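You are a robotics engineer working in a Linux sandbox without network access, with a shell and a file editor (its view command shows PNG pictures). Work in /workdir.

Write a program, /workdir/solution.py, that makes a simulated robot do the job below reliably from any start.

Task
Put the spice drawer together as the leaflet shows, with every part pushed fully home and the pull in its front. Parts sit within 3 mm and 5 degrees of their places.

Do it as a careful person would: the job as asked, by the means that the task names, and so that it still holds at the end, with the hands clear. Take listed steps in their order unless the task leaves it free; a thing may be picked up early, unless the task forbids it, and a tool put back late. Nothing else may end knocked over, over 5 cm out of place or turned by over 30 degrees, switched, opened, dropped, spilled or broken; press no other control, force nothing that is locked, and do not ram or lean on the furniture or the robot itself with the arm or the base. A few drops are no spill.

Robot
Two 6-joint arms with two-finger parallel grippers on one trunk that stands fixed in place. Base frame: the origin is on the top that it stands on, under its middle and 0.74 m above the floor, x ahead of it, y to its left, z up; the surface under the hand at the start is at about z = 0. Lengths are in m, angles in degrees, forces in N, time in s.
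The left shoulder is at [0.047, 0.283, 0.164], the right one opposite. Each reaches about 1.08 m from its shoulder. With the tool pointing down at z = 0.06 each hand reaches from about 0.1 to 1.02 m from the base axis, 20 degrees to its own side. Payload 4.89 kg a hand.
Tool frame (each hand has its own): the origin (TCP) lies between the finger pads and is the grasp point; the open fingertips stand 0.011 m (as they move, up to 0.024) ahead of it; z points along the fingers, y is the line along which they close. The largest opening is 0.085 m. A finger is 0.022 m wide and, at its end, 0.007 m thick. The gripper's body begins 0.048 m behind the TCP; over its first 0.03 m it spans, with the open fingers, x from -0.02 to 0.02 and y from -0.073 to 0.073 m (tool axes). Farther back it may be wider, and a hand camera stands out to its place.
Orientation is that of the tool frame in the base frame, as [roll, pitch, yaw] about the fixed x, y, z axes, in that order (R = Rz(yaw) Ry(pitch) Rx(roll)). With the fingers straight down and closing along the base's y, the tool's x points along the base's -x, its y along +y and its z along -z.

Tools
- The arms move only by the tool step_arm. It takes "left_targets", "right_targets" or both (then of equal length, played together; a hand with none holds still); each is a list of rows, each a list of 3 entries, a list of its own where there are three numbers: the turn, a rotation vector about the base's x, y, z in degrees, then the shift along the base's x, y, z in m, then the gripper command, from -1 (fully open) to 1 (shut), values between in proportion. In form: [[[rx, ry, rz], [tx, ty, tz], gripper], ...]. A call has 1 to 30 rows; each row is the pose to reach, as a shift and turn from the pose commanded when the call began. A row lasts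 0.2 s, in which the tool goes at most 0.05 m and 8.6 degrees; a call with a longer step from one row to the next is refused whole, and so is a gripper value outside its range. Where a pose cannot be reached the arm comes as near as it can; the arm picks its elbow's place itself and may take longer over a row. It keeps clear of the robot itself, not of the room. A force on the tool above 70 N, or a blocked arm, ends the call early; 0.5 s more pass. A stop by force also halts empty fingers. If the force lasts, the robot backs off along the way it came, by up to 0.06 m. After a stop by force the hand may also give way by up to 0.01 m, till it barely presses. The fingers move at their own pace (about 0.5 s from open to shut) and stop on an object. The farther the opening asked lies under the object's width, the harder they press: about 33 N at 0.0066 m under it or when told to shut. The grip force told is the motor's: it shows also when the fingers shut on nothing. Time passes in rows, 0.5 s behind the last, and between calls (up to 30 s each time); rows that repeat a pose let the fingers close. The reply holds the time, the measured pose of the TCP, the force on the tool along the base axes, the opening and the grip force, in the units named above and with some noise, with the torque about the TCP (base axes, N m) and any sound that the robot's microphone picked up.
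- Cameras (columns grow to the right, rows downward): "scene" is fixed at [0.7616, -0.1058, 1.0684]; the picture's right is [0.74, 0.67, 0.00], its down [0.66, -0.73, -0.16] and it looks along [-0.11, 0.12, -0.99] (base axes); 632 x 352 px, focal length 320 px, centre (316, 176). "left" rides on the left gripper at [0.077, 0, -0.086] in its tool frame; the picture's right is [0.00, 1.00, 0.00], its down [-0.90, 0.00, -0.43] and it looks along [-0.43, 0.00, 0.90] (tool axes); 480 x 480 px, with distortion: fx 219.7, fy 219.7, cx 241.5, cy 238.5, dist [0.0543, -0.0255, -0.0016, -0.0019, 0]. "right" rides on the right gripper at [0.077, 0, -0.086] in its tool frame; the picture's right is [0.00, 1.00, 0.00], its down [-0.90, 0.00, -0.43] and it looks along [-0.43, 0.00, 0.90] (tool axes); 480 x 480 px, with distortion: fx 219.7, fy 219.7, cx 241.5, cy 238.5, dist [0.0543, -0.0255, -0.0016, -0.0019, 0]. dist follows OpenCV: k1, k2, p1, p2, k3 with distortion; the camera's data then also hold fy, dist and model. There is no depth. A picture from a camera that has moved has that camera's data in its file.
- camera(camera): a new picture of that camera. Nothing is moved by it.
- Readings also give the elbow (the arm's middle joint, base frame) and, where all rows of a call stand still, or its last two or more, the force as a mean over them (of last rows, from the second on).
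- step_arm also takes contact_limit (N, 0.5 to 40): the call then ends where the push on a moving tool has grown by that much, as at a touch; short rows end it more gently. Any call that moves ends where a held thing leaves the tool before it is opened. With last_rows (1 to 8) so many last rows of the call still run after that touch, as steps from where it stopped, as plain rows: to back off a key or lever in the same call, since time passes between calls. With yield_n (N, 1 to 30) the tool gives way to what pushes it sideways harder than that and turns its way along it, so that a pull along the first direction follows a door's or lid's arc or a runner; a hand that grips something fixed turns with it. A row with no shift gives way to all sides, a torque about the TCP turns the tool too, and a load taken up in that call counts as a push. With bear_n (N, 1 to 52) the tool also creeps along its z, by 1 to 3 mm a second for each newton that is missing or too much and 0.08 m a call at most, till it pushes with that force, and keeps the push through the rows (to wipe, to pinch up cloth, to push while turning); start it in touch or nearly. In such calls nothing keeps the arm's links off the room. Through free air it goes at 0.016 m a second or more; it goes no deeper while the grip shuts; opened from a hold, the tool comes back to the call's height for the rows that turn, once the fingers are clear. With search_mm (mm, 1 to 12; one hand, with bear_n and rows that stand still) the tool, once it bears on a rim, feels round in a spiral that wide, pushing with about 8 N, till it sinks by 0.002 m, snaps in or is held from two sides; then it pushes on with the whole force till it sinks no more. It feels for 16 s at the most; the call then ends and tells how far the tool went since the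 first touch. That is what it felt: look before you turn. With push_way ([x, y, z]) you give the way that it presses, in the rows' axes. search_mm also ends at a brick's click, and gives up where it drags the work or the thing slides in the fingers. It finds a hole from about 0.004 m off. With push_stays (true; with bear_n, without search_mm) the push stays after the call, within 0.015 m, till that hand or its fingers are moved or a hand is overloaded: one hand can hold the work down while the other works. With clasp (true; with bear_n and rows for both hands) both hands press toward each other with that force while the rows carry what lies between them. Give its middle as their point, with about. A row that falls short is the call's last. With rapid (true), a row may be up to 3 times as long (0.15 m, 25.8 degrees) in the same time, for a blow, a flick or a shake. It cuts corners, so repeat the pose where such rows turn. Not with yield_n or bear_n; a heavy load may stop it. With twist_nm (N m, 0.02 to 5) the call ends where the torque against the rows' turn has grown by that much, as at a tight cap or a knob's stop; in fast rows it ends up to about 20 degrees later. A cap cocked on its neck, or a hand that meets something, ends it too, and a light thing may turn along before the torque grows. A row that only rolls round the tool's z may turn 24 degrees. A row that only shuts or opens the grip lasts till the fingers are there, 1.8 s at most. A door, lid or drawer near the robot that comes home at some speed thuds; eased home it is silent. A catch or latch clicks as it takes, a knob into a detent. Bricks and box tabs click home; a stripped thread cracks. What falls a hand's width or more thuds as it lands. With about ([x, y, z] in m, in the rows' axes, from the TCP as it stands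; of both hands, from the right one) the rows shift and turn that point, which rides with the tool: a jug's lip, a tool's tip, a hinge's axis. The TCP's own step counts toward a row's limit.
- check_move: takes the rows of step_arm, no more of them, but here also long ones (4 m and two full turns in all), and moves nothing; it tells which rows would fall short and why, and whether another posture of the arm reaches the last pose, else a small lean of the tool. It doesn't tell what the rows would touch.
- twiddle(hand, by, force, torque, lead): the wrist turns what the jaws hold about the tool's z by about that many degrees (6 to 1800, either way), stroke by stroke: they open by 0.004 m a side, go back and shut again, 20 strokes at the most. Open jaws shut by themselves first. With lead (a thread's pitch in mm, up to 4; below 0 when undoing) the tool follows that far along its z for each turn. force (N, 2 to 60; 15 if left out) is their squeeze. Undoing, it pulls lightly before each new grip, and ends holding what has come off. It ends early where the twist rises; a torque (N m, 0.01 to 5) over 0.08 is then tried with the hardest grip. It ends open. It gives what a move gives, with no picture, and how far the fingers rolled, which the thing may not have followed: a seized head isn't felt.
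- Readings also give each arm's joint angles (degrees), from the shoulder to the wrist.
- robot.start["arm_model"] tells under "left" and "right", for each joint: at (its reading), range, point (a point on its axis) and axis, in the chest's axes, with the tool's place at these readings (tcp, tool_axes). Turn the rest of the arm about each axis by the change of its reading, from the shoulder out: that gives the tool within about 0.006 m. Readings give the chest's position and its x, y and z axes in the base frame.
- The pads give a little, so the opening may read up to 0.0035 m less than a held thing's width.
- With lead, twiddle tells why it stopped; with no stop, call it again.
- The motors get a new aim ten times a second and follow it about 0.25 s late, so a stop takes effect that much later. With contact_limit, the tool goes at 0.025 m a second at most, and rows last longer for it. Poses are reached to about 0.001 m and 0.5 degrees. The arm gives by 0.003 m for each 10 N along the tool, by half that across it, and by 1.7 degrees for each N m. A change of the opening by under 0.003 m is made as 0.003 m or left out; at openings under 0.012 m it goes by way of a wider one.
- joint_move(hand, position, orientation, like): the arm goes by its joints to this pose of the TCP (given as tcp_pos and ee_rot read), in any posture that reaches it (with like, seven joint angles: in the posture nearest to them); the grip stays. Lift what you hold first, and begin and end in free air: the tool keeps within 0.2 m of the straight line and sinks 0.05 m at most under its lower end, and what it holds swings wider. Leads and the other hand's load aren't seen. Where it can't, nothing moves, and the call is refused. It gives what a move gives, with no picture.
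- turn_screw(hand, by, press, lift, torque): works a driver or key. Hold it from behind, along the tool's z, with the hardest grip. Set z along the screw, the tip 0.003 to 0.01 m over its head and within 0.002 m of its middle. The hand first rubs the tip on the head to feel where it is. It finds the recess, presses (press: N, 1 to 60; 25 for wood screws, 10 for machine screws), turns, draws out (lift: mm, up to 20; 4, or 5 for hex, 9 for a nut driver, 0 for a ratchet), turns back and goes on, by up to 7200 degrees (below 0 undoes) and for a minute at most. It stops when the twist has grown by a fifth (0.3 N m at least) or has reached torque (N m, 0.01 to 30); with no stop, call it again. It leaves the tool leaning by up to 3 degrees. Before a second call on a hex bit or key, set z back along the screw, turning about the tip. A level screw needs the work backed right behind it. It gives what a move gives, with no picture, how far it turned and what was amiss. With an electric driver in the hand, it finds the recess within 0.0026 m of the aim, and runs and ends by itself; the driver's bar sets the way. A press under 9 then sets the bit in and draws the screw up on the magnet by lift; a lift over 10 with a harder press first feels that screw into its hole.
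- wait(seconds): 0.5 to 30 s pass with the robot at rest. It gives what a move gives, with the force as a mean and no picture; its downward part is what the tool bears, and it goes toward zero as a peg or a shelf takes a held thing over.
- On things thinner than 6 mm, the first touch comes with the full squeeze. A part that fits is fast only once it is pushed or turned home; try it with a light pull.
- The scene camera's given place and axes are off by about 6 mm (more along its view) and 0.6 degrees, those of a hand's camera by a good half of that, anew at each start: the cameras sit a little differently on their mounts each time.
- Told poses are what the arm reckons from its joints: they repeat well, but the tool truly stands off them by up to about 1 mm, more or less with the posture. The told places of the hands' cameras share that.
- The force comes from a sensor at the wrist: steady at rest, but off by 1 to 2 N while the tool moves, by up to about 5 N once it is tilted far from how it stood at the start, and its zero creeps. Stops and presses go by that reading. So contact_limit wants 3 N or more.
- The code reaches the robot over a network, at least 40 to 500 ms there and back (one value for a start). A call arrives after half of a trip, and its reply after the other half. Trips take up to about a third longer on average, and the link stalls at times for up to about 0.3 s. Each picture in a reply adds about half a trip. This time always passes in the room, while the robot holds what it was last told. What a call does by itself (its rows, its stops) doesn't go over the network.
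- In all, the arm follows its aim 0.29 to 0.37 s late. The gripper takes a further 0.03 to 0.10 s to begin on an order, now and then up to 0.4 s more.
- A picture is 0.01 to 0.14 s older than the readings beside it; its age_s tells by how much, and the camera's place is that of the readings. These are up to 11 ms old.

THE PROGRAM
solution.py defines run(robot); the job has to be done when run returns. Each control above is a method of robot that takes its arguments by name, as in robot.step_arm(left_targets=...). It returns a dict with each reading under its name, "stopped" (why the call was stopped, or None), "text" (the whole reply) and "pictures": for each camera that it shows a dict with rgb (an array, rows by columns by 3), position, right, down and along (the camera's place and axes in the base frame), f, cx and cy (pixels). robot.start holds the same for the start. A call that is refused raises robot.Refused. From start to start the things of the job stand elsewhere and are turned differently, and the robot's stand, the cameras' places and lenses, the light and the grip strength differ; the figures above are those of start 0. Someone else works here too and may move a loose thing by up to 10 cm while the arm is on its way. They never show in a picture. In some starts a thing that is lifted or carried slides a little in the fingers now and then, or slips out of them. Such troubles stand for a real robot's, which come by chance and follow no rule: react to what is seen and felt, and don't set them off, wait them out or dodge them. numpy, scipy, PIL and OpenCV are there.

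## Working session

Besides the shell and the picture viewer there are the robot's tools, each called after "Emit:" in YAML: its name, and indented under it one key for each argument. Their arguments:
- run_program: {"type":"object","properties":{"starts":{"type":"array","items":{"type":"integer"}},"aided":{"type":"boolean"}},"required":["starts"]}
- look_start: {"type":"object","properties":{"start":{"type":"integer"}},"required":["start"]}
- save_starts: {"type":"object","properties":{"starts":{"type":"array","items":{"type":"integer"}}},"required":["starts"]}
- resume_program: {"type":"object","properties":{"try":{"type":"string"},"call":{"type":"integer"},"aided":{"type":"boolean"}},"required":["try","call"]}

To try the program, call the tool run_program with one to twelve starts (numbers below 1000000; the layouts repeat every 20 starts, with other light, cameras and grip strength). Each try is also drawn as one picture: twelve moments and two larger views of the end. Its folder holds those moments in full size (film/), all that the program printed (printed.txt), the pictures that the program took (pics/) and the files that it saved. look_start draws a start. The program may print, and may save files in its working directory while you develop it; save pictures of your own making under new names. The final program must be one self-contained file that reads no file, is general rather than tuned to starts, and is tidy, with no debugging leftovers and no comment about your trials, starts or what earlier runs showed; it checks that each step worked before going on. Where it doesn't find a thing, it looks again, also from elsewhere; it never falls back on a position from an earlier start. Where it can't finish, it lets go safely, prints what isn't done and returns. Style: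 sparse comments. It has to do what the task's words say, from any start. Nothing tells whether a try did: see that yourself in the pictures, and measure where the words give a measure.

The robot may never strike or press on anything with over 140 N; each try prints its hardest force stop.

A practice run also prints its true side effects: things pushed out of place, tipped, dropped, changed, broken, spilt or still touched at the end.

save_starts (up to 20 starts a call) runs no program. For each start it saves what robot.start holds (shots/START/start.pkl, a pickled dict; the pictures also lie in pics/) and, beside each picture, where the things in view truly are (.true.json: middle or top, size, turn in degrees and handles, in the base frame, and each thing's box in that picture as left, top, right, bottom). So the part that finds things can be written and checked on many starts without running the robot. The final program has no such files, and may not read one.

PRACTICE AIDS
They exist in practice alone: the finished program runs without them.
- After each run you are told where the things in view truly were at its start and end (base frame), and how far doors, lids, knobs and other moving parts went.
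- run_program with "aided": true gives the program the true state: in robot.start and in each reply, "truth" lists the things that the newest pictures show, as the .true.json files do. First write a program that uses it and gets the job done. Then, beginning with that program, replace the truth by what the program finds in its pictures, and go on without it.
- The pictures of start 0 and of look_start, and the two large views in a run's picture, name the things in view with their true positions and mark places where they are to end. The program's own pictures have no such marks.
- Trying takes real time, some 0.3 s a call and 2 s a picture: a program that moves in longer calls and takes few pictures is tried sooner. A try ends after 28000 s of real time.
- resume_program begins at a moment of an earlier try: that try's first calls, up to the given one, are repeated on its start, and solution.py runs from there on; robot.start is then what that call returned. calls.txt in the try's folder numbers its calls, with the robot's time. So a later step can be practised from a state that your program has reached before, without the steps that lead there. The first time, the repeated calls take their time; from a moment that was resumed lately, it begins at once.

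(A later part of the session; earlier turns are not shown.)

```bash
cd /workdir; cat src/d_arm.py src/e_scene.py
```

```text
# ---------------------------------------------------------------- arms

DOWN = pose(turn=(0, 180, 0))
CLEAR_Z = 150.0


class Trouble(Exception):
    """A step did not work out."""


def hand(x=0.0, y=0.0, z=0.0, heading=0.0, lean=0.0):
    """A tool pose with the fingers down, the camera behind it as seen along the heading."""
    return at(x, y, z, heading) @ pose(turn=(lean, 0, 0)) @ DOWN


def from_angles(position, angles):
    T = pose(position)
    T[:3, :3] = Rotation.from_euler("xyz", angles, degrees=True).as_matrix()
    return T


def angles_of(T):
    return Rotation.from_matrix(T[:3, :3]).as_euler("xyz", degrees=True)


def snap(T):
    """The arm takes its aims in whole millimetres and half degrees."""
    return from_angles(np.round(T[:3, 3]), np.round(2 * angles_of(T)) / 2)


def distance(A, B):
    return norm(A[:3, 3] - B[:3, 3]) + norm(turn_of(A @ inv(B)))


def between(A, B, pace, swing):
    shift, turn = B[:3, 3] - A[:3, 3], turn_of(B @ inv(A))
    n = max(1, int(np.ceil(max(norm(shift) / pace, norm(turn) / swing) - 1e-6)))
    shares = np.arange(1, n + 1)[:, None] / n
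    return list(pose(A[:3, 3] + shares * shift, shares * turn) @ pose(turn=turn_of(A)))


class Arm:
    def __init__(self, rig, name):
        self.rig, self.name = rig, name
        self.side = 1 if name == "left" else -1
        self.command = -1.0
        self.aim = self.pose
        self.adrift = False
        self.held = None
        self.foot = 1000 * (np.array(rig.state["arm_model"][name]["point"][0]) + rig.state["chest position"])
        self.error = np.eye(4)
        self.centre = 0.0
        self.told_mount = inv(self.pose) @ camera_pose(rig.state["pictures"][name])
        self.mount = Link(self.told_mount)

    def read(self, key):
        return self.rig.state[f"{self.name}_{key}"]

    @property
    def pose(self):
        return from_angles(1000 * np.array(self.read("tcp_pos")), self.read("ee_rot"))

    @property
    def width(self):
        return 1000 * self.read("gripper_width")

    @property
    def force(self):
        return np.array(self.read("contact_force"))

    @property
    def torque(self):
        return np.array(self.read("wrist_torque"))

    @property
    def other(self):
        return self.rig.arms[self.side > 0]

    def azimuth(self, wrist):
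        way = wrist[:2] - self.foot[:2]
        return np.degrees(np.arctan2(way[1], way[0]) + self.side * np.arcsin(min(134 / norm(way), 1)))

    def posture(self, T):
        """At this tool pose: how far the arm is stretched, how far its last joint is turned, and its links as capsules."""
        wrist = apply(T, (0, 0, -242))
        ahead, across, up = at(yaw=self.azimuth(wrist))[:3, :3].T
        out, back = self.side * across, np.cross(across, T[:3, 2])
        back /= norm(back)
        shoulder, knuckle = self.foot - 138 * out, wrist + 100 * back
        stretch = norm(knuckle - shoulder)
        lift = np.arctan2((knuckle - shoulder) @ ahead, knuckle[2] - shoulder[2])
        lift -= np.arccos(np.clip((425 ** 2 + stretch ** 2 - 392 ** 2) / (2 * 425 * stretch), -1, 1))
        elbow = shoulder + 425 * (np.sin(lift) * ahead + np.cos(lift) * up)
        links = [(shoulder + 100 * out, shoulder - 20 * out, 60), (shoulder, elbow, 50), (elbow + 131 * out, knuckle + 127 * out, 40),
                 (knuckle + 140 * out, knuckle, 40), (knuckle, wrist, 40), (wrist, apply(T, (0, 0, -70)), 45),
                 (*apply(T, [(0, 0, -110), (75, 0, -110)]), 30)]
        return stretch, np.degrees(np.arctan2(back @ T[:3, 1], back @ T[:3, 0])), links

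    def twist(self, T):
        return self.posture(T)[1]

    def strain(self, T, obstacle):
        """How much of a safe distance to the obstacle's points the arm lacks at and above T; very large if it can't get there."""
        lack = 0.0
        for stretch, twist, links in map(self.posture, (T, self.above(T))):
            if not 170 < stretch < 805 or abs(twist) > 168:
                return 500.0
            lack = max(lack, *(radius + 6 - obstacle.query(np.linspace(a, b, 40))[0].min() for a, b, radius in links))
        return lack

    def play(self, poses, **options):
        """Runs the poses as rows; tells why they were stopped, if they were."""
        base = self.aim
        rows = [[turn_of(T @ inv(base)).tolist(), ((T[:3, 3] - base[:3, 3]) / 1000).tolist(), self.command] for T in poses]
        self.rig.state = self.rig.robot.step_arm(**{self.name + "_targets": rows}, **options)
        stopped = self.rig.state["stopped"]
        self.aim = poses[-1]
        if stopped:
            path = [T for a, b in zip([base] + poses, poses) for T in between(a, b, 0.2, 0.2)]
            self.aim = min(path, key=lambda T: distance(T, self.pose))
            self.other.aim = self.other.pose
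            self.adrift = self.other.adrift = True
        if distance(self.aim, self.pose) > (2.2 if stopped else 15) and (stopped or norm(self.force) < 10):
            self.aim = self.pose
        if self.held and self.width < 0.5 * self.held.thickness:
            part = self.let_go()
            part.known = False
            raise Trouble(f"the {part.name} slipped out of the fingers")
        return stopped

    def go(self, *targets, pace=40.0, rest=0, **options):
        stops = [self.aim] + [snap(T) for T in targets]
        poses = [T for a, b in zip(stops, stops[1:]) for T in between(a, b, pace, 8.0)] + stops[-1:] * rest
        for k in range(0, len(poses), 30):
            stopped = self.play(poses[k:k + 30], **options)
            if stopped:
                return stopped

    def shift(self, shift, **options):
        return self.go(pose(shift) @ self.aim, **options)

    def above(self, T):
        rise = max(CLEAR_Z - T[2, 3], 0)
        drawn_back = T @ at(z=rise / min(T[2, 2], -0.5))
        return drawn_back if self.posture(drawn_back)[0] < 790 else at(z=rise) @ T

    def reset_aim(self):
        """After a stop the robot's aim is only roughly known; a move by the joints sets it anew."""
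        T = snap(self.pose)
        self.rig.state = self.rig.robot.joint_move(hand=self.name, position=(T[:3, 3] / 1000).tolist(),
                                                   orientation=angles_of(T).tolist(), like=self.read("joint angles"))
        self.aim, self.adrift = T, False

    def travel(self, T, opening=None, rest=3):
        """Backs off clear of the work, goes across, turning the way that the wrist allows, and comes in to T."""
        up, over = self.above(self.aim), self.above(T)
        stops = [up, over, T] if distance(self.aim, T) > 12 else [T]
        if abs(self.twist(up) - self.twist(over)) > 110:
            middle = (up[:3, 3] + over[:3, 3]) / 2
            stops.insert(1, hand(*middle, (self.twist(up) + self.twist(over)) / 2 + self.azimuth(middle)))
        if self.adrift or opening is not None and self.aim[2, 3] < 90:
            self.go(up)
            stops = stops if stops[0] is up else [over, T]
        if self.adrift:
            self.reset_aim()
        if opening is not None:
            self.command = 1 - 2 * opening / 85
        if self.go(*stops, rest=rest) or distance(self.pose, T) > 6:
            raise Trouble(f"the {self.name} hand did not get where it should")

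    def set_opening(self, width):
        self.command = 1 - 2 * width / 85
        self.play([self.aim])

    def grip(self, part):
        self.set_opening(0)
        if abs(self.width - part.thickness) > 3.5:
            raise Trouble(f"the fingers did not close on the {part.name}")
        self.held = part
        part.attach(self)

    def let_go(self):
        part, self.held = self.held, None
        part.attach(None)
        return part


class Rig:
    def __init__(self, robot):
        self.robot, self.state = robot, robot.start
        self.arms = [Arm(self, "left"), Arm(self, "right")]

    def views(self, *cameras, pictures=None):
        """Views from the given hands' cameras; None stands for the scene camera."""
        tools = {arm: Link(arm.pose, arm.pose) for arm in self.arms}
        hands = {arm: hand_shape(arm.width) for arm in self.arms}
        views = []
        for arm in cameras:
            name = arm.name if arm else "scene"
            picture = (pictures or self.robot.camera(camera=name)["pictures"])[name]
            if arm:
                tools[arm].T = tools[arm].anchor = camera_pose(picture) @ inv(arm.told_mount)
            views.append(View(picture, arm, tools, hands))
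        return views


# ---------------------------------------------------------------- keeping track of the parts

SEATED = (0.5, 0.8, 0.1, 0.2, 0.1, 0.8)


def recognised(met, parts, least):
    share, count = np.array([met[part] for part in parts]).T
    return count.sum() > 25 and share @ count / count.sum() > least and (share[count > 60] > least - 0.2).all()


class Bench:
    """Where the board, the leaflet and the parts are, and the looking that finds it out."""

    def __init__(self, robot):
        self.rig = Rig(robot)
        self.arms = self.rig.arms
        self.board, self.leaflet = Part("board", BOARD), Part("leaflet", LEAFLET)
        self.front = Part("front", FRONT, 18)
        self.sides = {s: Part(f"{name} side", SIDES[s], 10, at(-5, s * SIDE_Y)) for s, name in ((1, "right"), (-1, "left"))}
        self.slats = [Part(f"{name} slat", SLAT, 48, at(-9 - (k + 0.5) * SLAT_WIDTH, 0, SLAT_Z))
                      for k, name in enumerate(("first", "second", "third"))]
        self.back = Part("back", BACK, 10, at(BACK_DADO - 5))
        self.long = Part("long divider", LONG, 6, at(CROSS_DADO - 5, 0, FLOOR_Z, 90))
        self.short = Part("short divider", SHORT, 6, at(CROSS_DADO - 5, 0, FLOOR_Z))
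        self.pull = Part("pull", PULL, 26, at(16, 0, HOLE_Z))
        self.parts = [self.front, *self.sides.values(), *self.slats, self.back, self.long, self.short, self.pull]
        self.easel = None

    @property
    def known(self):
        return [part for part in self.parts if part.known]

    @property
    def drawer(self):
        return [self.front] + [part for part in self.parts if part.parent is self.front]

    def park(self, arm):
        if arm.aim[2, 3] < 470:
            arm.travel(hand(520, 220 * arm.side, 480), rest=0)

    def easiest(self, arm, poses):
        """The first of the poses that keeps the arm clear of the leaflet, else the one that comes nearest to it."""
        return min(poses, key=lambda T: arm.strain(T, self.easel))

    def watch(self, arm, x, y, aside, z, lean):
        """Takes a hand where its camera sees the work, leaning in from its own side."""
        arm.travel(self.easiest(arm, [self.front.T @ hand(x - 25 * k, y + (aside + 10 * k) * arm.side, z + 15 * k, 0, -lean * arm.side)
                                      for k in range(7)]), 0)

    def find_leaflet(self, papers, span, step):
        scan(papers, [self.leaflet], [self.leaflet], self.leaflet, span, step, blur=5)
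        self.easel = cKDTree(apply(self.leaflet.T, EASEL))

    def survey(self):
        """Finds the board and the leaflet, calibrates the hands' cameras and finds the parts."""
        for arm in self.arms:
            pads = Part("pads", pads_shape(arm.width))
            pads.parent = arm
            bare = View(self.rig.state["pictures"][arm.name], arm, {arm: Link(arm.pose)}, {})
            scan([bare], [pads], [pads], arm.mount, (12, 12, 12, 0, 0, 0), (3, 1), blur=4)
        for arm in self.arms:
            arm.travel(hand(520, 220 * arm.side, 480, -135 * arm.side))
        views = self.rig.views(*self.arms)
        papers = [View(paper_only(view.picture), view.arm, view.tools, view.hands) for view in views]
        place = candidates(views, [], BOARD, np.eye(4), np.array([200, -400]), np.array([900, 400]), 8.0, 1)[0]
        self.board.T = place @ at(yaw=180 * (place[0, 0] < 0))
        self.leaflet.T = self.board.T @ at(-340)
        self.find_leaflet(papers, (84, 204, 0, 0, 0, 28), (12, 4))

        views += self.tour()
        scan(views, [self.board], [self.board], self.board, (15, 15, 0, 0, 0, 3), (3, 1), blur=4)
        free = {self.board: (5, 5, 0.3, 0.05, 0.05, 1)}
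        free.update({arm.mount: (2, 2, 2, 0.5, 0.5, 0.5) for arm in self.arms})
        free.update({view.tools[view.arm]: STEADY for view in views})
        met = fit(views, [self.board], [self.board], free, (6, 5, 4, 4, 2.5, 2.5, 1.5, 1.5))
        if not recognised(met, [self.board], 0.5):
            raise Trouble("the kit's board was not found")
        self.find_leaflet(papers, (16, 16, 0, 0, 0, 3), (4, 1))
        corners = apply(self.board.T, BOARD.corners)[:, :2]
        for part in sorted(self.parts, key=lambda part: -norm(part.shape.high - part.shape.low)):
            laid_out = at(z=RAIL_TOP if part.shape is SLAT else BOARD_TOP) @ part.shape.resting((0, 0, 0))
            part.known = search(views, part, self.known, [laid_out], corners.min(0), corners.max(0)) > 0.6
        free.update({part: part.play(RESTING) for part in self.known})
        fit(views, self.known + [self.board], self.known + [self.board], free, (2.5, 1.5, 1.5))

    def tour(self):
        """Views of the whole board; a hand leans where its arm would else touch the leaflet."""
        views = []
        for arm in self.arms:
            s = arm.side
            self.park(arm.other)
            for T in (hand(0, 250 * s, 175, 90 * s), hand(-10, 250 * s, 175), hand(10, 70 * s, 150, 0, -30 * s), hand(0, 130 * s, 175, -90 * s)):
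                leaning = [self.board.T @ pose((0, 290 * s, 0), (lean * s, 0, 0)) @ at(y=-290 * s) @ T for lean in (0, 10, 20)]
                T = self.easiest(arm, leaning)
                if arm.strain(T, self.easel) < 15:
                    arm.travel(T)
                    views += self.rig.views(arm)
        return views

    def refine(self, views, wanted, reaches=(4, 3, 2, 1.5, 1.5)):
        free = {link: STEADY for link in views[0].tools.values()}
        for part in wanted:
            free[part] = part.play(RESTING if part.parent is None else SEATED if part.parent is self.front else HELD)
        met = fit(views, wanted, self.known, free, reaches)
        for view in views:
            view.arm.error = view.tools[view.arm].T @ inv(view.arm.pose)
        return met

    def look_at_loose(self, arm, part):
        views = self.rig.views(arm)
        track(views, part, self.known, (15, 15, 0, 0, 0, 10), (RESTING, RESTING), level_frame(part))
        part.known = recognised(self.refine(views, [part]), [part], 0.6)

    def track_held(self, views, part):
        track(views, part, self.known, (10, 1, 15, 0, 20, 0), (HELD, SLID), inv(part.T) @ at(z=8), at(z=10))

    def look_at_drawer(self, new=None, span=None, hidden=False):
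        """Both hands look at the drawer and at what one of them holds; tells whether a newly set part is within a span of its place."""
        views = self.rig.views(*self.arms)
        self.front.T = at(*self.front.T[:2, 3], BOARD_TOP, yaw_of(self.front.T))
        for part in self.drawer[1:]:
            place = part.home if part in self.sides.values() else part.T
            part.T = at(*place[:2, 3], part.home[2, 3], yaw_of(part.T))
        held, old = [arm.held for arm in self.arms if arm.held and not hidden], [part for part in self.drawer if part is not new]
        scan(views, old, self.known, self.front, (18, 12, 0, 0, 0, 6), (3, 1.5), at(-60 * (len(self.drawer) > 1)))
        for view in views:
            scan([view], old, self.known, view.tools[view.arm], (3, 3, 1.5, 0, 0, 0), (1.5, 1), view.arm.mount.T)
        self.refine(views, old, (6, 4, 2.5))
        for part in held:
            self.track_held(views, part)
        if new:
            track(views, new, self.known, span, (HELD, SLID), at(*new.shape.middle))
        met = self.refine(views, self.drawer + held, (3, 2, 1.5, 1.5))
        if not recognised(met, [part for part in old if part.shape is not SLAT], 0.55):
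            raise Trouble("the drawer is not as it was")
        for part in held:
            slide = part.T @ part.grasp
            if not recognised(met, [part], 0.5) or abs(slide[0, 3]) > 6 or abs(slide[2, 3] - 2) > 6 or abs(turn_of(slide)[1]) > 7:
                raise Trouble(f"the {part.name} has slid in the fingers")
        return new and recognised(met, [new], 0.45)
```

```bash
cd /workdir; cat src/f_job.py; cat dev/dbg.py dev/hooks.py dev/e6.py dev/l.py dev/sum.py
```

```text
# ---------------------------------------------------------------- the job

FINGER = 7.0
NUDGES = [(0, 0), (0, 0), (1, 0), (-1, 0), (0, 1), (0, -1)]


class Job(Bench):
    def grasps(self, part, arm):
        """Poses of the tool on the part."""
        across = -90 * arm.side
        if part.shape is SLAT:
            return [hand(0, 0, fingertip(48) - 2, across)]
        if part is self.pull:
            return [pose((13, 0, 0), (0, pitch, 0)) @ hand(z=fingertip(26) - depth) for pitch, depth in ((0, 7), (-10, 4))]
        if part is self.short:
            return [hand(0, y * arm.side, 32, across) for y in (22, -22)]
        return [{self.front: hand(0, 0, 48, across), self.back: hand(0, 0, 40, across), self.long: hand(0, 0, 32, -90)}.get(part, hand(-43, 0, 42))]

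    def choose_arm(self, part):
        """The arm and the grasp that take the part most easily; it may be taken as turned in any way that leaves it alike."""
        alike = {SLAT: [(0, 0, 180)], LONG: [(0, 0, 180)], SHORT: [(0, 0, 180)], PULL: [(15, 0, 0), (-15, 0, 0)]}.get(part.shape, [])
        options = []
        for arm, turn in product(self.arms, [(0, 0, 0)] + alike):
            for rank, grasp in enumerate(self.grasps(part, arm)):
                place = part.T @ pose(turn=turn)
                T = place @ grasp
                strain = max(arm.strain(T, self.easel), arm.strain(self.front.T @ part.home @ grasp, self.easel))
                aside = arm.side * apply(inv(self.board.T), part.middle)[1]
                options.append((30 * strain + 10 * rank + abs(turn[0]) + 0.3 * (abs(arm.twist(T)) - aside), arm, place, grasp))
        _, arm, part.T, part.grasp = min(options, key=lambda option: option[0])
        return arm

    def pick(self, part):
        arm = self.choose_arm(part)
        self.park(arm.other)
        arm.travel(at(z=55) @ part.T @ part.grasp, part.thickness + 24)
        self.look_at_loose(arm, part)
        if not part.known:
            raise Trouble(f"the {part.name} is no longer where it was")
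        T = inv(arm.error) @ part.T @ part.grasp @ at(y=-arm.centre)
        arm.go(at(z=45) @ T)
        if arm.go(T, pace=5, rest=1, contact_limit=6):
            raise Trouble(f"the fingers met something beside the {part.name}")
        arm.grip(part)
        part.source = T
        arm.shift((0, 0, 16), pace=8)

    def put_back(self, arm):
        """Takes what the hand holds out of the drawer and back to where it came from."""
        part = arm.held
        if part.shape in (SLAT, PULL) and norm(part.middle - apply(self.front.T @ part.home, part.shape.middle)) < 170:
            edge = SIDE_END - 36 if part.shape is SLAT else 50
            arm.shift((edge - apply(inv(self.front.T), part.middle)[0]) * self.front.T[:3, 0], pace=5, contact_limit=20)
        arm.shift((0, 0, max(130 - arm.aim[2, 3], 0)), pace=15)
        self.park(arm.other)
        arm.travel(at(z=50) @ part.source, rest=0)
        arm.go(part.source, pace=4, rest=1, contact_limit=4)
        arm.let_go()
        part.T = arm.error @ part.source @ inv(part.grasp)
        for gap in (3.5, 12):
            arm.set_opening(part.thickness + gap)

    def release(self, arm):
        part = arm.let_go()
        arm.set_opening(part.thickness + 10)
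        part.attach(self.front)

    def present(self, part, place, watch):
        """Holds the part at the place while the other hand looks on."""
        arm, helper = part.parent, part.parent.other
        self.park(helper)
        arm.travel(place @ inv(part.T), rest=0)
        self.watch(helper, *watch)
        self.look_at_drawer()
        arm.centre = (part.T @ part.grasp)[1, 3]

    def line_up(self, part, goal, keys, slack):
        """Of the aims that the arm can take, the one that brings the part's key points nearest to their goal."""
        arm = part.parent
        near, steps, options = snap(inv(arm.error) @ goal @ inv(part.T)), grid((1, 1, 1)), []
        for turn in steps:
            T = from_angles(near[:3, 3], angles_of(near) + 0.5 * turn)
            off = inv(goal) @ arm.error @ T @ part.T
            miss = apply(off, keys) - keys + (steps @ goal[:3, :3])[:, None]
            cost = ((miss / slack) ** 2).sum(2).mean(1) + (norm(turn_of(off)) / 1.2) ** 2
            options.append((cost.min(), pose(steps[cost.argmin()]) @ T))
        return min(options, key=lambda option: option[0])[1]

    def across(self, x, z):
        """The frame midway between like points of the two sides."""
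        a, b = (apply(self.sides[s].pose(), (x, 0, z)) for s in (1, -1))
        return at(*(a + b) / 2, np.degrees(np.arctan2(*(a - b)[1::-1])) - 90)

    def spread(self, x):
        """How far each side stands out from its place, this far behind the front."""
        return {s: s * apply(side.T, (x, 0, 0))[1] - SIDE_Y for s, side in self.sides.items()}

    def back_off(self, arm, shift):
        arm.shift(shift, pace=8, rest=2)
        if arm.adrift:
            arm.reset_aim()
        self.look_at_drawer()

    def lower(self, part, goal, keys, slack, rims, watch):
        """Slides the part down, feeling at each rim (a height above its place) whether it has caught; the goal may depend on the rim."""
        def line(rim):
            T = self.line_up(part, goal(rim), np.array(keys), np.array(slack))
            T[2, 3] = (inv(arm.error) @ goal(rim) @ inv(part.T))[2, 3] + rim
            return T
        arm = part.parent
        self.present(part, goal(rims[0]) @ at(z=rims[0] + 32), watch)
        for attempt in range(5):
            below = [rim for rim in rims if line(rim)[2, 3] < arm.pose[2, 3] + 1]
            if all(self.passes(arm, line(rim), rub=attempt > 0) for rim in below):
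                if not arm.go(at(z=2) @ line(0), pace=5, rest=1, contact_limit=12):
                    break
            self.back_off(arm, (0, 0, 7))
        else:
            raise Trouble(f"the {part.name} does not go in")
        arm.go(at(z=-2.5) @ line(0), line(0), pace=1.5)
        self.release(arm)
        for _ in range(3):
            arm.shift((0, 0, 60), pace=20, rest=2)
            if self.look_at_drawer(part, (3, 3, 12, 0, 0, 0)) and self.is_home(part, 7):
                return
            top = at(z=part.shape.high[2] + fingertip(0) - part.grasp[2, 3]) @ part.grasp
            arm.set_opening(0)
            arm.go(inv(arm.error) @ self.front.T @ part.home @ at(z=-6) @ top, pace=5, contact_limit=15)
        raise Trouble(f"the {part.name} is not home")

    def passes(self, arm, T, rub):
        """Whether the tool gets down through this pose; a part that catches there may be rubbed over the rim till it sinks."""
        def free():
            return (arm.force - force)[2] < 2.2 and abs((arm.torque - torque) @ T[:3, 1]) < 0.12
        if arm.go(at(z=max(arm.aim[2, 3] - T[2, 3] - 8, 2)) @ T, at(z=2) @ T, pace=5, rest=3, contact_limit=5):
            return False
        force, torque = arm.force, arm.torque
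        if not arm.go(at(z=-3.5) @ T, pace=4, rest=3, contact_limit=5) and free():
            return True
        for x in (0, 1, -1) if rub and arm.pose[2, 3] < T[2, 3] + 1 else ():
            arm.go(*[pose(self.front.T[:3, :3] @ (x, y, -2.3)) @ T for y in (0, 2, -2, 0)], pace=1, rest=3)
            if free():
                return True
        return False

    def is_home(self, part, tolerance):
        off = inv(part.home) @ part.T
        askew = np.degrees(np.arccos(min(off[0, 0], 1))) if part is self.pull else norm(turn_of(off))
        miss = apply(off, part.shape.middle) - part.shape.middle
        return abs(miss[2]) < 1.5 and norm(miss) < tolerance and askew < 4.5

    def fit_side(self, part):
        # The side keeps its shoulder off the front till that is below the front's top.
        def goal(rim):
            return self.front.T @ part.home @ at(-2.2 if rim > 55 else -0.3, 0, 0, -0.3 * np.sign(part.home[1, 3]))
        self.lower(part, goal, [(0, 0, 5.4)], (0.5, 0.3, 9), [58, 52.6], (36, part.home[1, 3], 72, 108, 40))

    def square_sides(self, least, most, each):
        """The sides swivel in their dovetails; pinches them straight till their spread at the back, summed and each, is within bounds."""
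        for _ in range(6):
            out = self.spread(BACK_DADO)
            if least < sum(out.values()) < most and max(map(abs, out.values())) < each:
                return
            target = (least + most) / 4
            s = max(out, key=out.get)
            s = s if out[s] > target + 0.8 else -s
            arm, side = self.arms[s < 0], self.sides[s]
            place = side.home @ at(yaw=s * np.degrees(target / BACK_DADO))
            T = self.front.T @ place @ hand(-132, 0, 62) @ at(y=-arm.centre)
            self.park(arm.other)
            arm.travel(at(z=40) @ T, 30)
            self.look_at_drawer()
            T = inv(arm.error) @ self.front.T @ place @ hand(-132, 0, 62) @ at(y=-arm.centre)
            if not arm.go(at(z=25) @ T, T, pace=5, contact_limit=6):
                arm.set_opening(0)
                arm.set_opening(26)
                side.T = place
            arm.shift((0, 0, 60), pace=20)
            self.watch(arm.other, 15, 0, 75, 130, 30)
            self.look_at_drawer()
        raise Trouble("the sides do not stand square")

    def brace(self, arm, x):
        """Sets the shut fingers against the drawer's front or back, so that it can't slide away."""
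        out = np.sign(x)
        finger = self.easiest(arm, [self.front.T @ pose((x + out * gap, 0, z), (0, out * lean, 0)) @ hand(z=fingertip(0), heading=-90 * arm.side)
                                    for gap, z, lean in ((9, 10, 20), (10.5, 14, 12), (12, 22, 6), (13, 25, 1))])
        arm.travel(pose(10 * out * self.front.T[:3, 0]) @ finger, 0, rest=0)
        arm.go(inv(arm.error) @ finger, pace=4, rest=3)
        self.look_at_drawer()

    def fit_slat(self, part):
        def aim(depth, y=0, yaw=0, z=0, tilt=0):
            goal = self.across(SIDE_END, SLAT_Z) @ pose((depth - SLAT_WIDTH / 2, y, z), (tilt, 0, yaw))
            return self.line_up(part, goal, corners, np.array((3, 0.8, 0.4)))
        arm = part.parent
        corners = np.array([(SLAT_WIDTH / 2, y, 3) for y in (56.3, -56.3)])
        self.present(part, self.across(SIDE_END, SLAT_Z) @ at(-36, 0, 4), (-110, 0, 101, 100, 35))
        self.brace(arm.other, 9)
        for nudge in NUDGES:
            gap = sum(self.spread(SIDE_END).values()) / 2
            if gap > 2.4:
                break
            # One corner goes in first and then moves toward its groove's bottom, which leaves the other room.
            way = [(-7, gap + 0.2, -3.5), (0.5, gap + 0.2, -3.5), (0.5, 3 - gap, -3.5), (5, 1.5 - gap, 0), (9, 0, 0), (39, 0, 0)]
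            arm.go(aim(*way[0], *nudge), pace=4, rest=2)
            arm.go(*(aim(*step, *nudge) for step in way[1:]), pace=2.5, rest=1, contact_limit=9)
            self.look_at_drawer()
            ends = np.array([apply(inv(side.pose()) @ part.pose(), corner) * (1, s, 1) for (s, side), corner in zip(self.sides.items(), corners)])
            if ends[:, 0].min() > SIDE_END + 27 and ends[:, 1].min() > -3.6:
                self.release(arm)
                return self.push_slat(arm, part)
            self.back_off(arm, (SIDE_END - 6 - ends[:, 0].max()) * self.front.T[:3, 0])
        raise Trouble(f"the {part.name} does not go into the grooves")

    def push_slat(self, arm, part):
        """Pushes a slat that lies in the grooves home, in strokes, for the fingertips stick to its edge and bear down on it."""
        def finger(x, goal, z=0):
            lean = np.clip(35 + 0.2 * goal, 5, 28)
            edge = pose((x - SLAT_WIDTH / 2, 0, 3.5 + 0.16 * lean + z), (0, -lean, 0))
            return inv(arm.error) @ self.front.T @ edge @ hand(-FINGER, 0, fingertip(0), -90 * arm.side)
        end = part.home[0, 3]
        for force in (10, 12, 16, 20):
            x = part.T[0, 3]
            arm.go(at(z=16) @ arm.aim, finger(x - 7, x, 20), pace=20)
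            arm.set_opening(0)
            for goal in [*np.arange(x + 18, end - 10, 35), end + 4 + 0.5 * force]:
                if arm.go(finger(x - 6, goal), finger(goal, goal), pace=5, contact_limit=force):
                    break
                x = goal
            tip = apply(inv(self.front.T) @ arm.error @ arm.pose, (0, 0, fingertip(0)))
            part.T = at(min(tip[0] + FINGER + SLAT_WIDTH / 2 + 4, end), 0, SLAT_Z)
            x = min(part.T[0, 3] - 8, -70)
            arm.go(pose(-6 * self.front.T[:3, 0]) @ arm.aim, finger(x, x, 68), pace=20, rest=2)
            if self.look_at_drawer(part, (15, 0, 0, 0, 0, 0)) and part.T[0, 3] > end - 1.2:
                return
        raise Trouble(f"the {part.name} is not home")

    def fit_back(self, part):
        self.lower(part, lambda rim: self.across(BACK_DADO, 0), [(0, 55, 0), (0, -55, 0)], (0.3, 0.6, 9), [52], (-45, 0, 101, 110, 35))

    def fit_long(self, part):
        def goal(rim):
            a, b = apply(self.back.pose(), (1, 0, FLOOR_Z)), apply(self.front.T, (-5.1, 0, FLOOR_Z))
            T = at(*(a + b) / 2, np.degrees(np.arctan2(*(a - b)[1::-1])) - 90)
            return T @ at(y=np.clip((inv(T) @ self.across(CROSS_DADO, FLOOR_Z))[1, 3], -0.4, 0.4))
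        self.lower(part, goal, [(0, 75, 0), (0, -75, 0)], (0.3, 0.5, 9), [47, 40.6], (-5, 0, 80, 115, 40))

    def fit_short(self, part):
        def goal(rim):
            T = self.across(CROSS_DADO, FLOOR_Z)
            return T @ at(*np.clip(0.6 * (inv(T) @ self.long.pose())[:2, 3], -0.5, 0.5))
        self.lower(part, goal, [(0, 54, 0), (0, -54, 0)], (0.3, 0.3, 9), [41, 18], (35, 0, 101, 110, 35))

    def fit_pull(self, part):
        arm, watch = part.parent, (125, 0, 75, 85, 40)
        self.present(part, self.front.T @ part.home @ at(36), watch)
        self.brace(arm.other, SIDE_END + 5)
        for nudge in NUDGES:
            before, *way = (self.line_up(part, self.front.T @ part.home @ at(x, *nudge), np.array([(-19, 0, 0)]), np.array((3, 0.3, 0.3)))
                            for x in (15, 11, -12))
            arm.go(before, pace=5, rest=2)
            arm.go(*way, pace=3, contact_limit=15)
            self.look_at_drawer(hidden=True)
            if (inv(self.front.T @ part.home) @ part.pose())[0, 3] < 5:
                break
            self.back_off(arm, 20 * self.front.T[:3, 0])
        else:
            raise Trouble("the pull does not go into its hole")
        self.release(arm)
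        arm.shift((0, 0, 70), pace=20)
        arm.other.shift(-8 * self.front.T[:3, 0], pace=8)
        self.park(arm)
        self.watch(arm.other, *watch)
        if not (self.look_at_drawer(part, (12, 0, 0, 0, 0, 0)) and self.is_home(part, 2.2)):
            raise Trouble("the pull is not home")

    def install(self, part):
        if part.shape is SLAT or part is self.back:
            self.square_sides(-1.2 if part.shape is SLAT else -0.3, 3, 4.5)
        self.pick(part)
        fitting = {SLAT: self.fit_slat, BACK: self.fit_back, LONG: self.fit_long, SHORT: self.fit_short, PULL: self.fit_pull}
        fitting.get(part.shape, self.fit_side)(part)

import pickle, traceback, os
np.set_printoptions(precision=2,suppress=True,linewidth=200)
def p6(T): return np.r_[T[:3,3],turn_of(T)]
def overlay(view,parts,name,scale=2,hands=False):
    im=cv2.resize(view.rgb[:,:,::-1],None,fx=scale,fy=scale,interpolation=cv2.INTER_CUBIC)
    for part,i,uv,normal,al in view.edges(parts,parts):
        e,s=view.offsets(uv,normal,1.5)
        for p,a,b,c in zip(uv,e,s,al):
            q=(p+0.5)*scale-0.5
            cv2.circle(im,(int(round(q[0])),int(round(q[1]))),1,(0,255,0) if abs(a)<0.8 and b>5 else (0,0,255) if c else (255,128,0),-1)
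    cv2.imwrite(name+'.jpg',im)
def job_state(j):
    return dict(arms=[(a.told_mount,a.mount.T,a.command,a.aim,a.error,a.foot,getattr(a.held,'name',None)) for a in j.arms],
        parts=[(p.T,p.known,getattr(p.parent,'name',None)) for p in j.parts],board=j.board.T,leaflet=j.leaflet.T,
        grasps=[p.grasp for p in j.parts],sources=[p.source for p in j.parts],more=[(a.adrift,a.centre) for a in j.arms],extra={k:v for k,v in vars(j).items() if k in ('site','stands')},state={k:v for k,v in j.rig.state.items() if k not in('pictures','truth')})
def set_state(j,d):
    by={x.name:x for x in j.parts+j.arms}
    for a,m in zip(j.arms,d['arms']):
        a.told_mount,a.mount.T,a.command,a.aim,a.error,a.foot=m[:6]; a.held=by.get(m[6])
    for a,m in zip(j.arms,d.get('more',[])): a.adrift,a.centre=m
    for p,g in zip(j.parts,d.get('grasps',[])): p.grasp=g
    for p,g in zip(j.parts,d.get('sources',[])): p.source=g
    for p,(T,k,par) in zip(j.parts,d['parts']): p.T,p.known,p.parent=T,k,by.get(par)
    j.board.T,j.leaflet.T=d['board'],d['leaflet']; j.easel=cKDTree(apply(j.leaflet.T,EASEL)); vars(j).update(d['extra'])
class Fake:
    def __init__(s,start): s.start=start
def blank_job():
    return Job(Fake(pickle.load(open('/workdir/shots/0/start.pkl','rb'))))
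def extra(rig): return [l[:150] for l in rig.state['text'].split('\n') if not l.startswith(('left_','right_','chest','clock')) and 'joints allow' not in l]

LOG=open('log.txt','w'); CALLS=[0]; JOB=[None]; NV=[0]
def log(*a,show=False):
    j=JOB[0]; line='%4d %5.0f '%(CALLS[0],j.rig.state['clock'] if j else 0)+' '.join(map(str,a))
    LOG.write(line+'\n'); LOG.flush()
    if show: print(line)
LAST={}
def truth(out):
    for t in out.get('truth') or []:
        c=1000*np.array(t['centre']); seen=LAST.setdefault(t['name'],[])
        if seen and min(norm(c-o) for o in seen[-9:])>6 and 'board' not in t['name']: log('TRUE',t['name'],c,'yaw',t['yaw'],'tilt',t['tilt'])
        if not seen or min(norm(c-o) for o in seen[-9:])>3: seen.append(c)
class Counting:
    def __init__(s,r): s.r=r; s.start=r.start; s.Refused=r.Refused; s.shots={}; truth(r.start)
    def __getattr__(s,k):
        f=getattr(s.r,k)
        def g(**kw):
            CALLS[0]+=1; out=f(**kw)
            if k=='camera': s.shots[kw['camera']]=out['pictures'][kw['camera']]
            truth(out)
            return out
        return g
def hook(cls,name):
    def deco(f):
        old=getattr(cls,name); setattr(cls,name,lambda self,*a,**k:f(old,self,*a,**k))
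    return deco
@hook(Arm,'play')
def _(old,a,poses,**o):
    try: return old(a,poses,**o)
    finally:
        j=JOB[0]; s=''
        if a.held and j: s=' part '+str(p6(inv(j.front.T@a.held.home)@a.held.pose()))
        log('  ',a.name[0],len(poses),o or '','at',a.pose[:3,3],'lag',a.pose[:3,3]-a.aim[:3,3],'F',a.force,'M',a.torque,'w %.1f'%a.width,s,*extra(a.rig))
@hook(Rig,'views')
def _(old,rig,*c,**k):
    vs=old(rig,*c,**k); j=JOB[0]
    if j and j.easel is not None:
        NV[0]+=1
        pickle.dump((job_state(j),{v.arm.name if v.arm else 'scene':rig.robot.shots.get(v.arm.name if v.arm else 'scene') for v in vs}),open('v%03d.pkl'%NV[0],'wb'))
    return vs
@hook(Bench,'refine')
def _(old,j,views,wanted,*a,**k):
    met=old(j,views,wanted,*a,**k)
    if a and a[0][0]==6: return met
    for v in views: overlay(v,j.known,'v%03d_%s'%(NV[0],v.arm.name))
    log('look',NV[0],' | '.join('%s %.2f/%d'%(p.name,*q) for p,q in met.items()))
    for p in wanted:
        log('      ',p.name,p6(inv(j.board.T)@p.T) if p.parent is None else p6(inv(p.home)@p.T) if p.parent is j.front else ('in hand',p6(p.T@p.grasp)))
    return met
_search=search
def search(views,part,*a,**k):
    r=_search(views,part,*a,**k); log('search',part.name,'%.2f'%r,p6(inv(JOB[0].board.T)@part.T)); return r
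_init=Trouble.__init__
def _t(self,*a): _init(self,*a); log('TROUBLE',*a,show=True)
Trouble.__init__=_t
def save(j,name):
    pickle.dump(job_state(j),open(name+'.pkl','wb')); log('SAVED',name)
@hook(Job,'install')
def _(old,j,part):
    save(j,'s%03d'%CALLS[0]); log('INSTALL',part.name); old(j,part)
def make_job(robot,resume=None):
    robot=Counting(robot)
    if resume:
        j=blank_job(); set_state(j,pickle.load(open(resume,'rb'))); j.rig.robot=robot; j.rig.state=robot.start
        CALLS[0]=int(resume[-7:-4])
    else: j=Job(robot)
    JOB[0]=j; return j

def run(robot):
    j=make_job(robot,RESUME)
    try:
        if not RESUME: j.survey(); log('board',p6(j.board.T),'leaflet',p6(j.leaflet.T),[p6(inv(a.told_mount)@a.mount.T) for a in j.arms])
        for p in j.parts[1:]:
            for k in range(3):
                try:
                    if p.parent is not j.front: j.install(p)
                    break
                except Trouble:
                    if not isinstance(p.parent,Arm): raise
                    j.put_back(p.parent)
        j.square_sides(-1.5,2.2,1.7)
        for a in j.arms: j.park(a)
        print('done',j.spread(BACK_DADO),[j.is_home(p,2.5) for p in j.parts[1:]])
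    except Trouble: save(j,'s%03d'%CALLS[0]); j.rig.robot.camera(camera='scene')
import sys,re
# l.py log from to
a,b=int(sys.argv[2]),int(sys.argv[3])
for l in open(sys.argv[1]+'/log.txt'):
    n=int(l[:4])
    if a<=n<=b:
        l=re.sub(r'\[\s+','[',l.rstrip()); l=re.sub(r'\s+',' ',l).replace("{'contact_limit': ","c").replace('}','').replace("('in hand', array(","hand").replace('))','').replace(' ]',']')
        if len(sys.argv)>4 and not re.search(sys.argv[4],l): continue
        l=re.sub(r' lag \[[^\]]*\]','',l) if 'LAG' not in sys.argv else l
        print(l[:230])
import re,sys
for r in sys.argv[1:]:
    out=[]
    for l in open('runs/'+r+'/log.txt').read().split('\n'):
        if 'INSTALL' in l: out.append('\n'+l[:4]+' '+l.split('INSTALL')[1][:8]+':')
        if 'stopped' in l: out.append('STOP'+l[:4].strip())
        if 'TROUBLE' in l: out.append('!'+l[:4].strip()+l.split('TROUBLE')[1]+'!')
        if 'TRUE' in l and 'leaflet' in l: out.append('LEAFLET'+l[:4].strip())
        m=re.search(r'(right|left) side \[(.*)\]',l)
        if m and 'search' not in l:
            v=m.group(2).split()
            if abs(float(v[0]))<9: out.append(('(' if m.group(1)=='right' else '')+'%.1f'%(float(v[5])*(-1 if m.group(1)=='right' else 1))+(')' if m.group(1)=='left' else ''))
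    print('==',r,' '.join(out))
```

```bash
cd /workdir; python3 dev/sum.py 032_start52 032_start46; ls runs/032_start52 | head -30; python3 dev/l.py runs/032_start52 0 300 'TRUE|INSTALL|board'
```

```text
== 032_start52 
  23  right s: (-0.0 
  44  left si: (-0.0 (-0.4 -0.0) 
  65  first s: (-0.3 -0.3) (-0.5 -0.0) (-0.6 1.2) STOP91 (-0.4 0.9) 
  94  second : (-0.2 0.4) (-0.4 0.7) (0.1 0.5) STOP121 (0.2 0.6) STOP128 (0.1 0.3) 
 131  third s: (0.3 -0.1) (0.1 0.2) (0.5 -0.1) STOP159 (0.3 0.1) 
 162  back: (0.2 0.2) (0.1 0.3) 
 185  long di: (0.2 0.2) (0.2 0.2) 
 206  short d: (0.2 0.3) STOP221 (0.3 0.3) (1.6 1.1) 
 234  pull: LEAFLET245 (1.7 1.0) (1.6 1.0) STOP253 (1.6 0.4) (1.6 0.6) (1.6 0.6) (0.4 1.2) (0.4 1.2) (1.5 0.2) (1.7 0.3) (0.5 1.4) !298 the drawer is not as it was!
== 032_start46 
  22  right s: (0.6 
  43  left si: (0.5 (0.2 0.7) 
  64  first s: (0.3 0.5) (0.2 0.6) STOP81 (2.2 -1.8) (3.3 -2.6) (2.1 -1.3) STOP95 (2.1 -1.1) STOP104 (0.2 0.1) 
 107  second : (0.1 0.1) (-0.1 0.2) (1.0 -0.6) STOP134 (1.0 -0.6) STOP140 (1.2 -0.7) (0.6 -0.1) 
 150  third s: (-0.1 0.2) (-0.0 0.1) (0.0 0.1) (-0.0 0.1) (-0.3 0.4) (-0.2 0.4) (-0.3 0.4) (-0.2 0.4) (-1.0 1.2) (-1.1 1.3) (-1.1 1.3) (-1.1 1.3) (0.7 0.0) !208 the drawer is not as it was! STOP213 
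 215  third s: (1.2 -0.5) (1.7 -1.0) (1.7 -0.9) (1.7 -0.9) (0.6 0.2) (0.6 0.2) (0.6 0.2) (0.6 0.2) (-1.8 2.3) (-1.9 2.4) (-1.9 2.4) (-1.8 2.4) STOP270 (-2.5 3.0) (-2.5 3.1) !276 the third slat does not go into the grooves! 
 285  third s: (-2.2 2.9) (-0.7 0.3) (-1.1 0.4) (-1.0 0.4) (-0.6 1.3) STOP319 (-0.9 1.6) 
 322  back: (-0.7 1.5) STOP340 (-0.7 1.5) STOP345 (-0.8 1.6) STOP350 (-0.7 1.6) STOP355 (-0.7 1.6) STOP360 (-0.8 1.6) !364 the back does not go in! 
 372  back: (-0.7 1.5) STOP386 (-0.7 1.6) STOP391 (-0.7 1.6) STOP396 (-0.7 1.7) STOP401 (-0.8 1.7) STOP406 (-0.8 1.7) !410 the back does not go in! 
 418  back: (-0.8 1.7) (0.1 0.3) (0.1 0.3) STOP443 (0.1 0.5) STOP448 (0.1 0.6) STOP453 (0.0 0.8) STOP458 (-0.1 0.8) STOP463 (-0.1 0.9) !467 the back does not go in! STOP473 
 475  long di: (-0.0 0.8) (-0.1 0.8) (0.0 0.8) (0.1 0.8) !511 the long divider is not home!
calls.txt
film
film.png
log.txt
pics
printed.txt
s023.pkl
s044.pkl
s065.pkl
s094.pkl
s131.pkl
s162.pkl
s185.pkl
s206.pkl
s234.pkl
s298.pkl
solution.py
v001.pkl
v002.pkl
v003.pkl
v004.pkl
v005.pkl
v006.pkl
v007.pkl
v008.pkl
v009.pkl
v009_left.jpg
v010.pkl
v010_left.jpg
v010_right.jpg
 0 0 TRUE cedar bottom slat [490. -255. 21.] yaw 88.0 tilt 0
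 0 0 TRUE cedar bottom slat [575. -255. 21.] yaw 92.0 tilt 0
 23 58 board [498.64 44.55 -0.08 0.02 0.01 -0.04] leaflet [178.78 108.64 0. 0. 0. 5.2] [array([-0.06, -2.75, -5.23, -0.03, 0.05, 0.01]), array([3.44, -5.82, -3. , 0.02, -0.11, 0.02])]
 23 58 INSTALL right side
 30 92 TRUE right drawer side [470. 205. 51.] yaw 90.0 tilt 0
 31 94 TRUE right drawer side [474. 101. 124.] yaw 90.0 tilt 0
 35 100 TRUE right drawer side [473. 102. 94.] yaw 90.0 tilt 0
 38 108 TRUE right drawer side [475. 102. 83.] yaw 90.0 tilt 0
 39 110 TRUE right drawer side [476. 102. 36.] yaw 90.0 tilt 0
 44 118 INSTALL left side
 51 131 TRUE left drawer side [471. -116. 51.] yaw 90.0 tilt 0
 52 132 TRUE left drawer side [474. -13. 125.] yaw 91.0 tilt 0
 56 138 TRUE left drawer side [474. -12. 96.] yaw 90.0 tilt 0
 57 143 TRUE left drawer side [474. -12. 89.] yaw 90.0 tilt 0
 60 148 TRUE left drawer side [476. -12. 37.] yaw 90.0 tilt 1
 65 156 INSTALL first slat
 72 171 TRUE cedar bottom slat [489. -255. 37.] yaw 88.0 tilt 0
 73 172 TRUE cedar bottom slat [351. 46. 21.] yaw 90.0 tilt 0
 81 187 TRUE cedar bottom slat [359. 45. 16.] yaw 86.0 tilt 1
 82 190 TRUE cedar bottom slat [405. 44. 17.] yaw 90.0 tilt 1
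 88 201 TRUE cedar bottom slat [422. 45. 17.] yaw 89.0 tilt 0
 89 204 TRUE cedar bottom slat [457. 45. 17.] yaw 89.0 tilt 0
 90 207 TRUE cedar bottom slat [492. 45. 17.] yaw 89.0 tilt 0
 91 210 TRUE cedar bottom slat [405. -255. 21.] yaw 93.0 tilt 0
 91 210 TRUE cedar bottom slat [535. 45. 17.] yaw 89.0 tilt 0
 91 210 TRUE cedar bottom slat [575. -255. 21.] yaw 92.0 tilt 0
 94 216 INSTALL second slat
 105 236 TRUE cedar bottom slat [575. -255. 37.] yaw 92.0 tilt 0
 106 237 TRUE cedar bottom slat [353. 47. 21.] yaw 89.0 tilt 0
 114 252 TRUE cedar bottom slat [362. 48. 17.] yaw 86.0 tilt 0
 115 256 TRUE cedar bottom slat [408. 47. 17.] yaw 89.0 tilt 0
 121 267 TRUE cedar bottom slat [426. 48. 17.] yaw 89.0 tilt 0
 127 276 TRUE cedar bottom slat [443. 47. 17.] yaw 89.0 tilt 0
 128 279 TRUE cedar bottom slat [491. 46. 17.] yaw 90.0 tilt 0
 129 283 TRUE cedar bottom slat [405. -255. 21.] yaw 93.0 tilt 0
 131 285 INSTALL third slat
 142 305 TRUE cedar bottom slat [405. -255. 37.] yaw 93.0 tilt 0
 162 342 INSTALL back
 173 362 TRUE ash drawer back [390. 335. 51.] yaw 90.0 tilt 0
 174 363 TRUE ash drawer back [410. 48. 119.] yaw 90.0 tilt 0
 178 370 TRUE ash drawer back [413. 47. 89.] yaw 89.0 tilt 0
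 180 376 TRUE ash drawer back [413. 47. 37.] yaw 89.0 tilt 0
 185 384 INSTALL long divider
 192 398 TRUE long cherry divider [450. 345. 43.] yaw 90.0 tilt 0
 193 399 TRUE long cherry divider [492. 46. 116.] yaw -1.0 tilt 0
 197 406 TRUE long cherry divider [491. 46. 87.] yaw 0.0 tilt 0
 201 416 TRUE long cherry divider [491. 46. 40.] yaw 0.0 tilt 0
 206 424 INSTALL short divider
 213 438 TRUE short cherry divider [511. 335. 43.] yaw 90.0 tilt 0
 214 440 TRUE short cherry divider [489. 47. 109.] yaw 89.0 tilt 4
 218 446 TRUE short cherry divider [491. 46. 80.] yaw 89.0 tilt 1
 220 453 TRUE short cherry divider [491. 46. 57.] yaw 89.0 tilt 1
 229 468 TRUE short cherry divider [491. 46. 39.] yaw 90.0 tilt 0
 234 474 INSTALL pull
 243 490 TRUE turned beech pull [599. 301. 38.] yaw 95.0 tilt 90
 244 492 TRUE turned beech pull [626. 45. 40.] yaw 90.0 tilt 91
 245 495 TRUE spice drawer leaflet [199. 114. 133.] yaw 91.0 tilt 0
 252 507 TRUE turned beech pull [603. 46. 42.] yaw 89.0 tilt 92
 253 511 TRUE cedar bottom slat [532. 46. 17.] yaw 90.0 tilt 0
 253 511 TRUE cedar bottom slat [484. 47. 17.] yaw 90.0 tilt 0
 253 511 TRUE ash drawer back [407. 46. 35.] yaw 90.0 tilt 0
 253 511 TRUE long cherry divider [484. 46. 38.] yaw 0.0 tilt 0
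 253 511 TRUE short cherry divider [484. 46. 38.] yaw 90.0 tilt 0
 253 511 TRUE turned beech pull [582. 45. 41.] yaw 90.0 tilt 90
```

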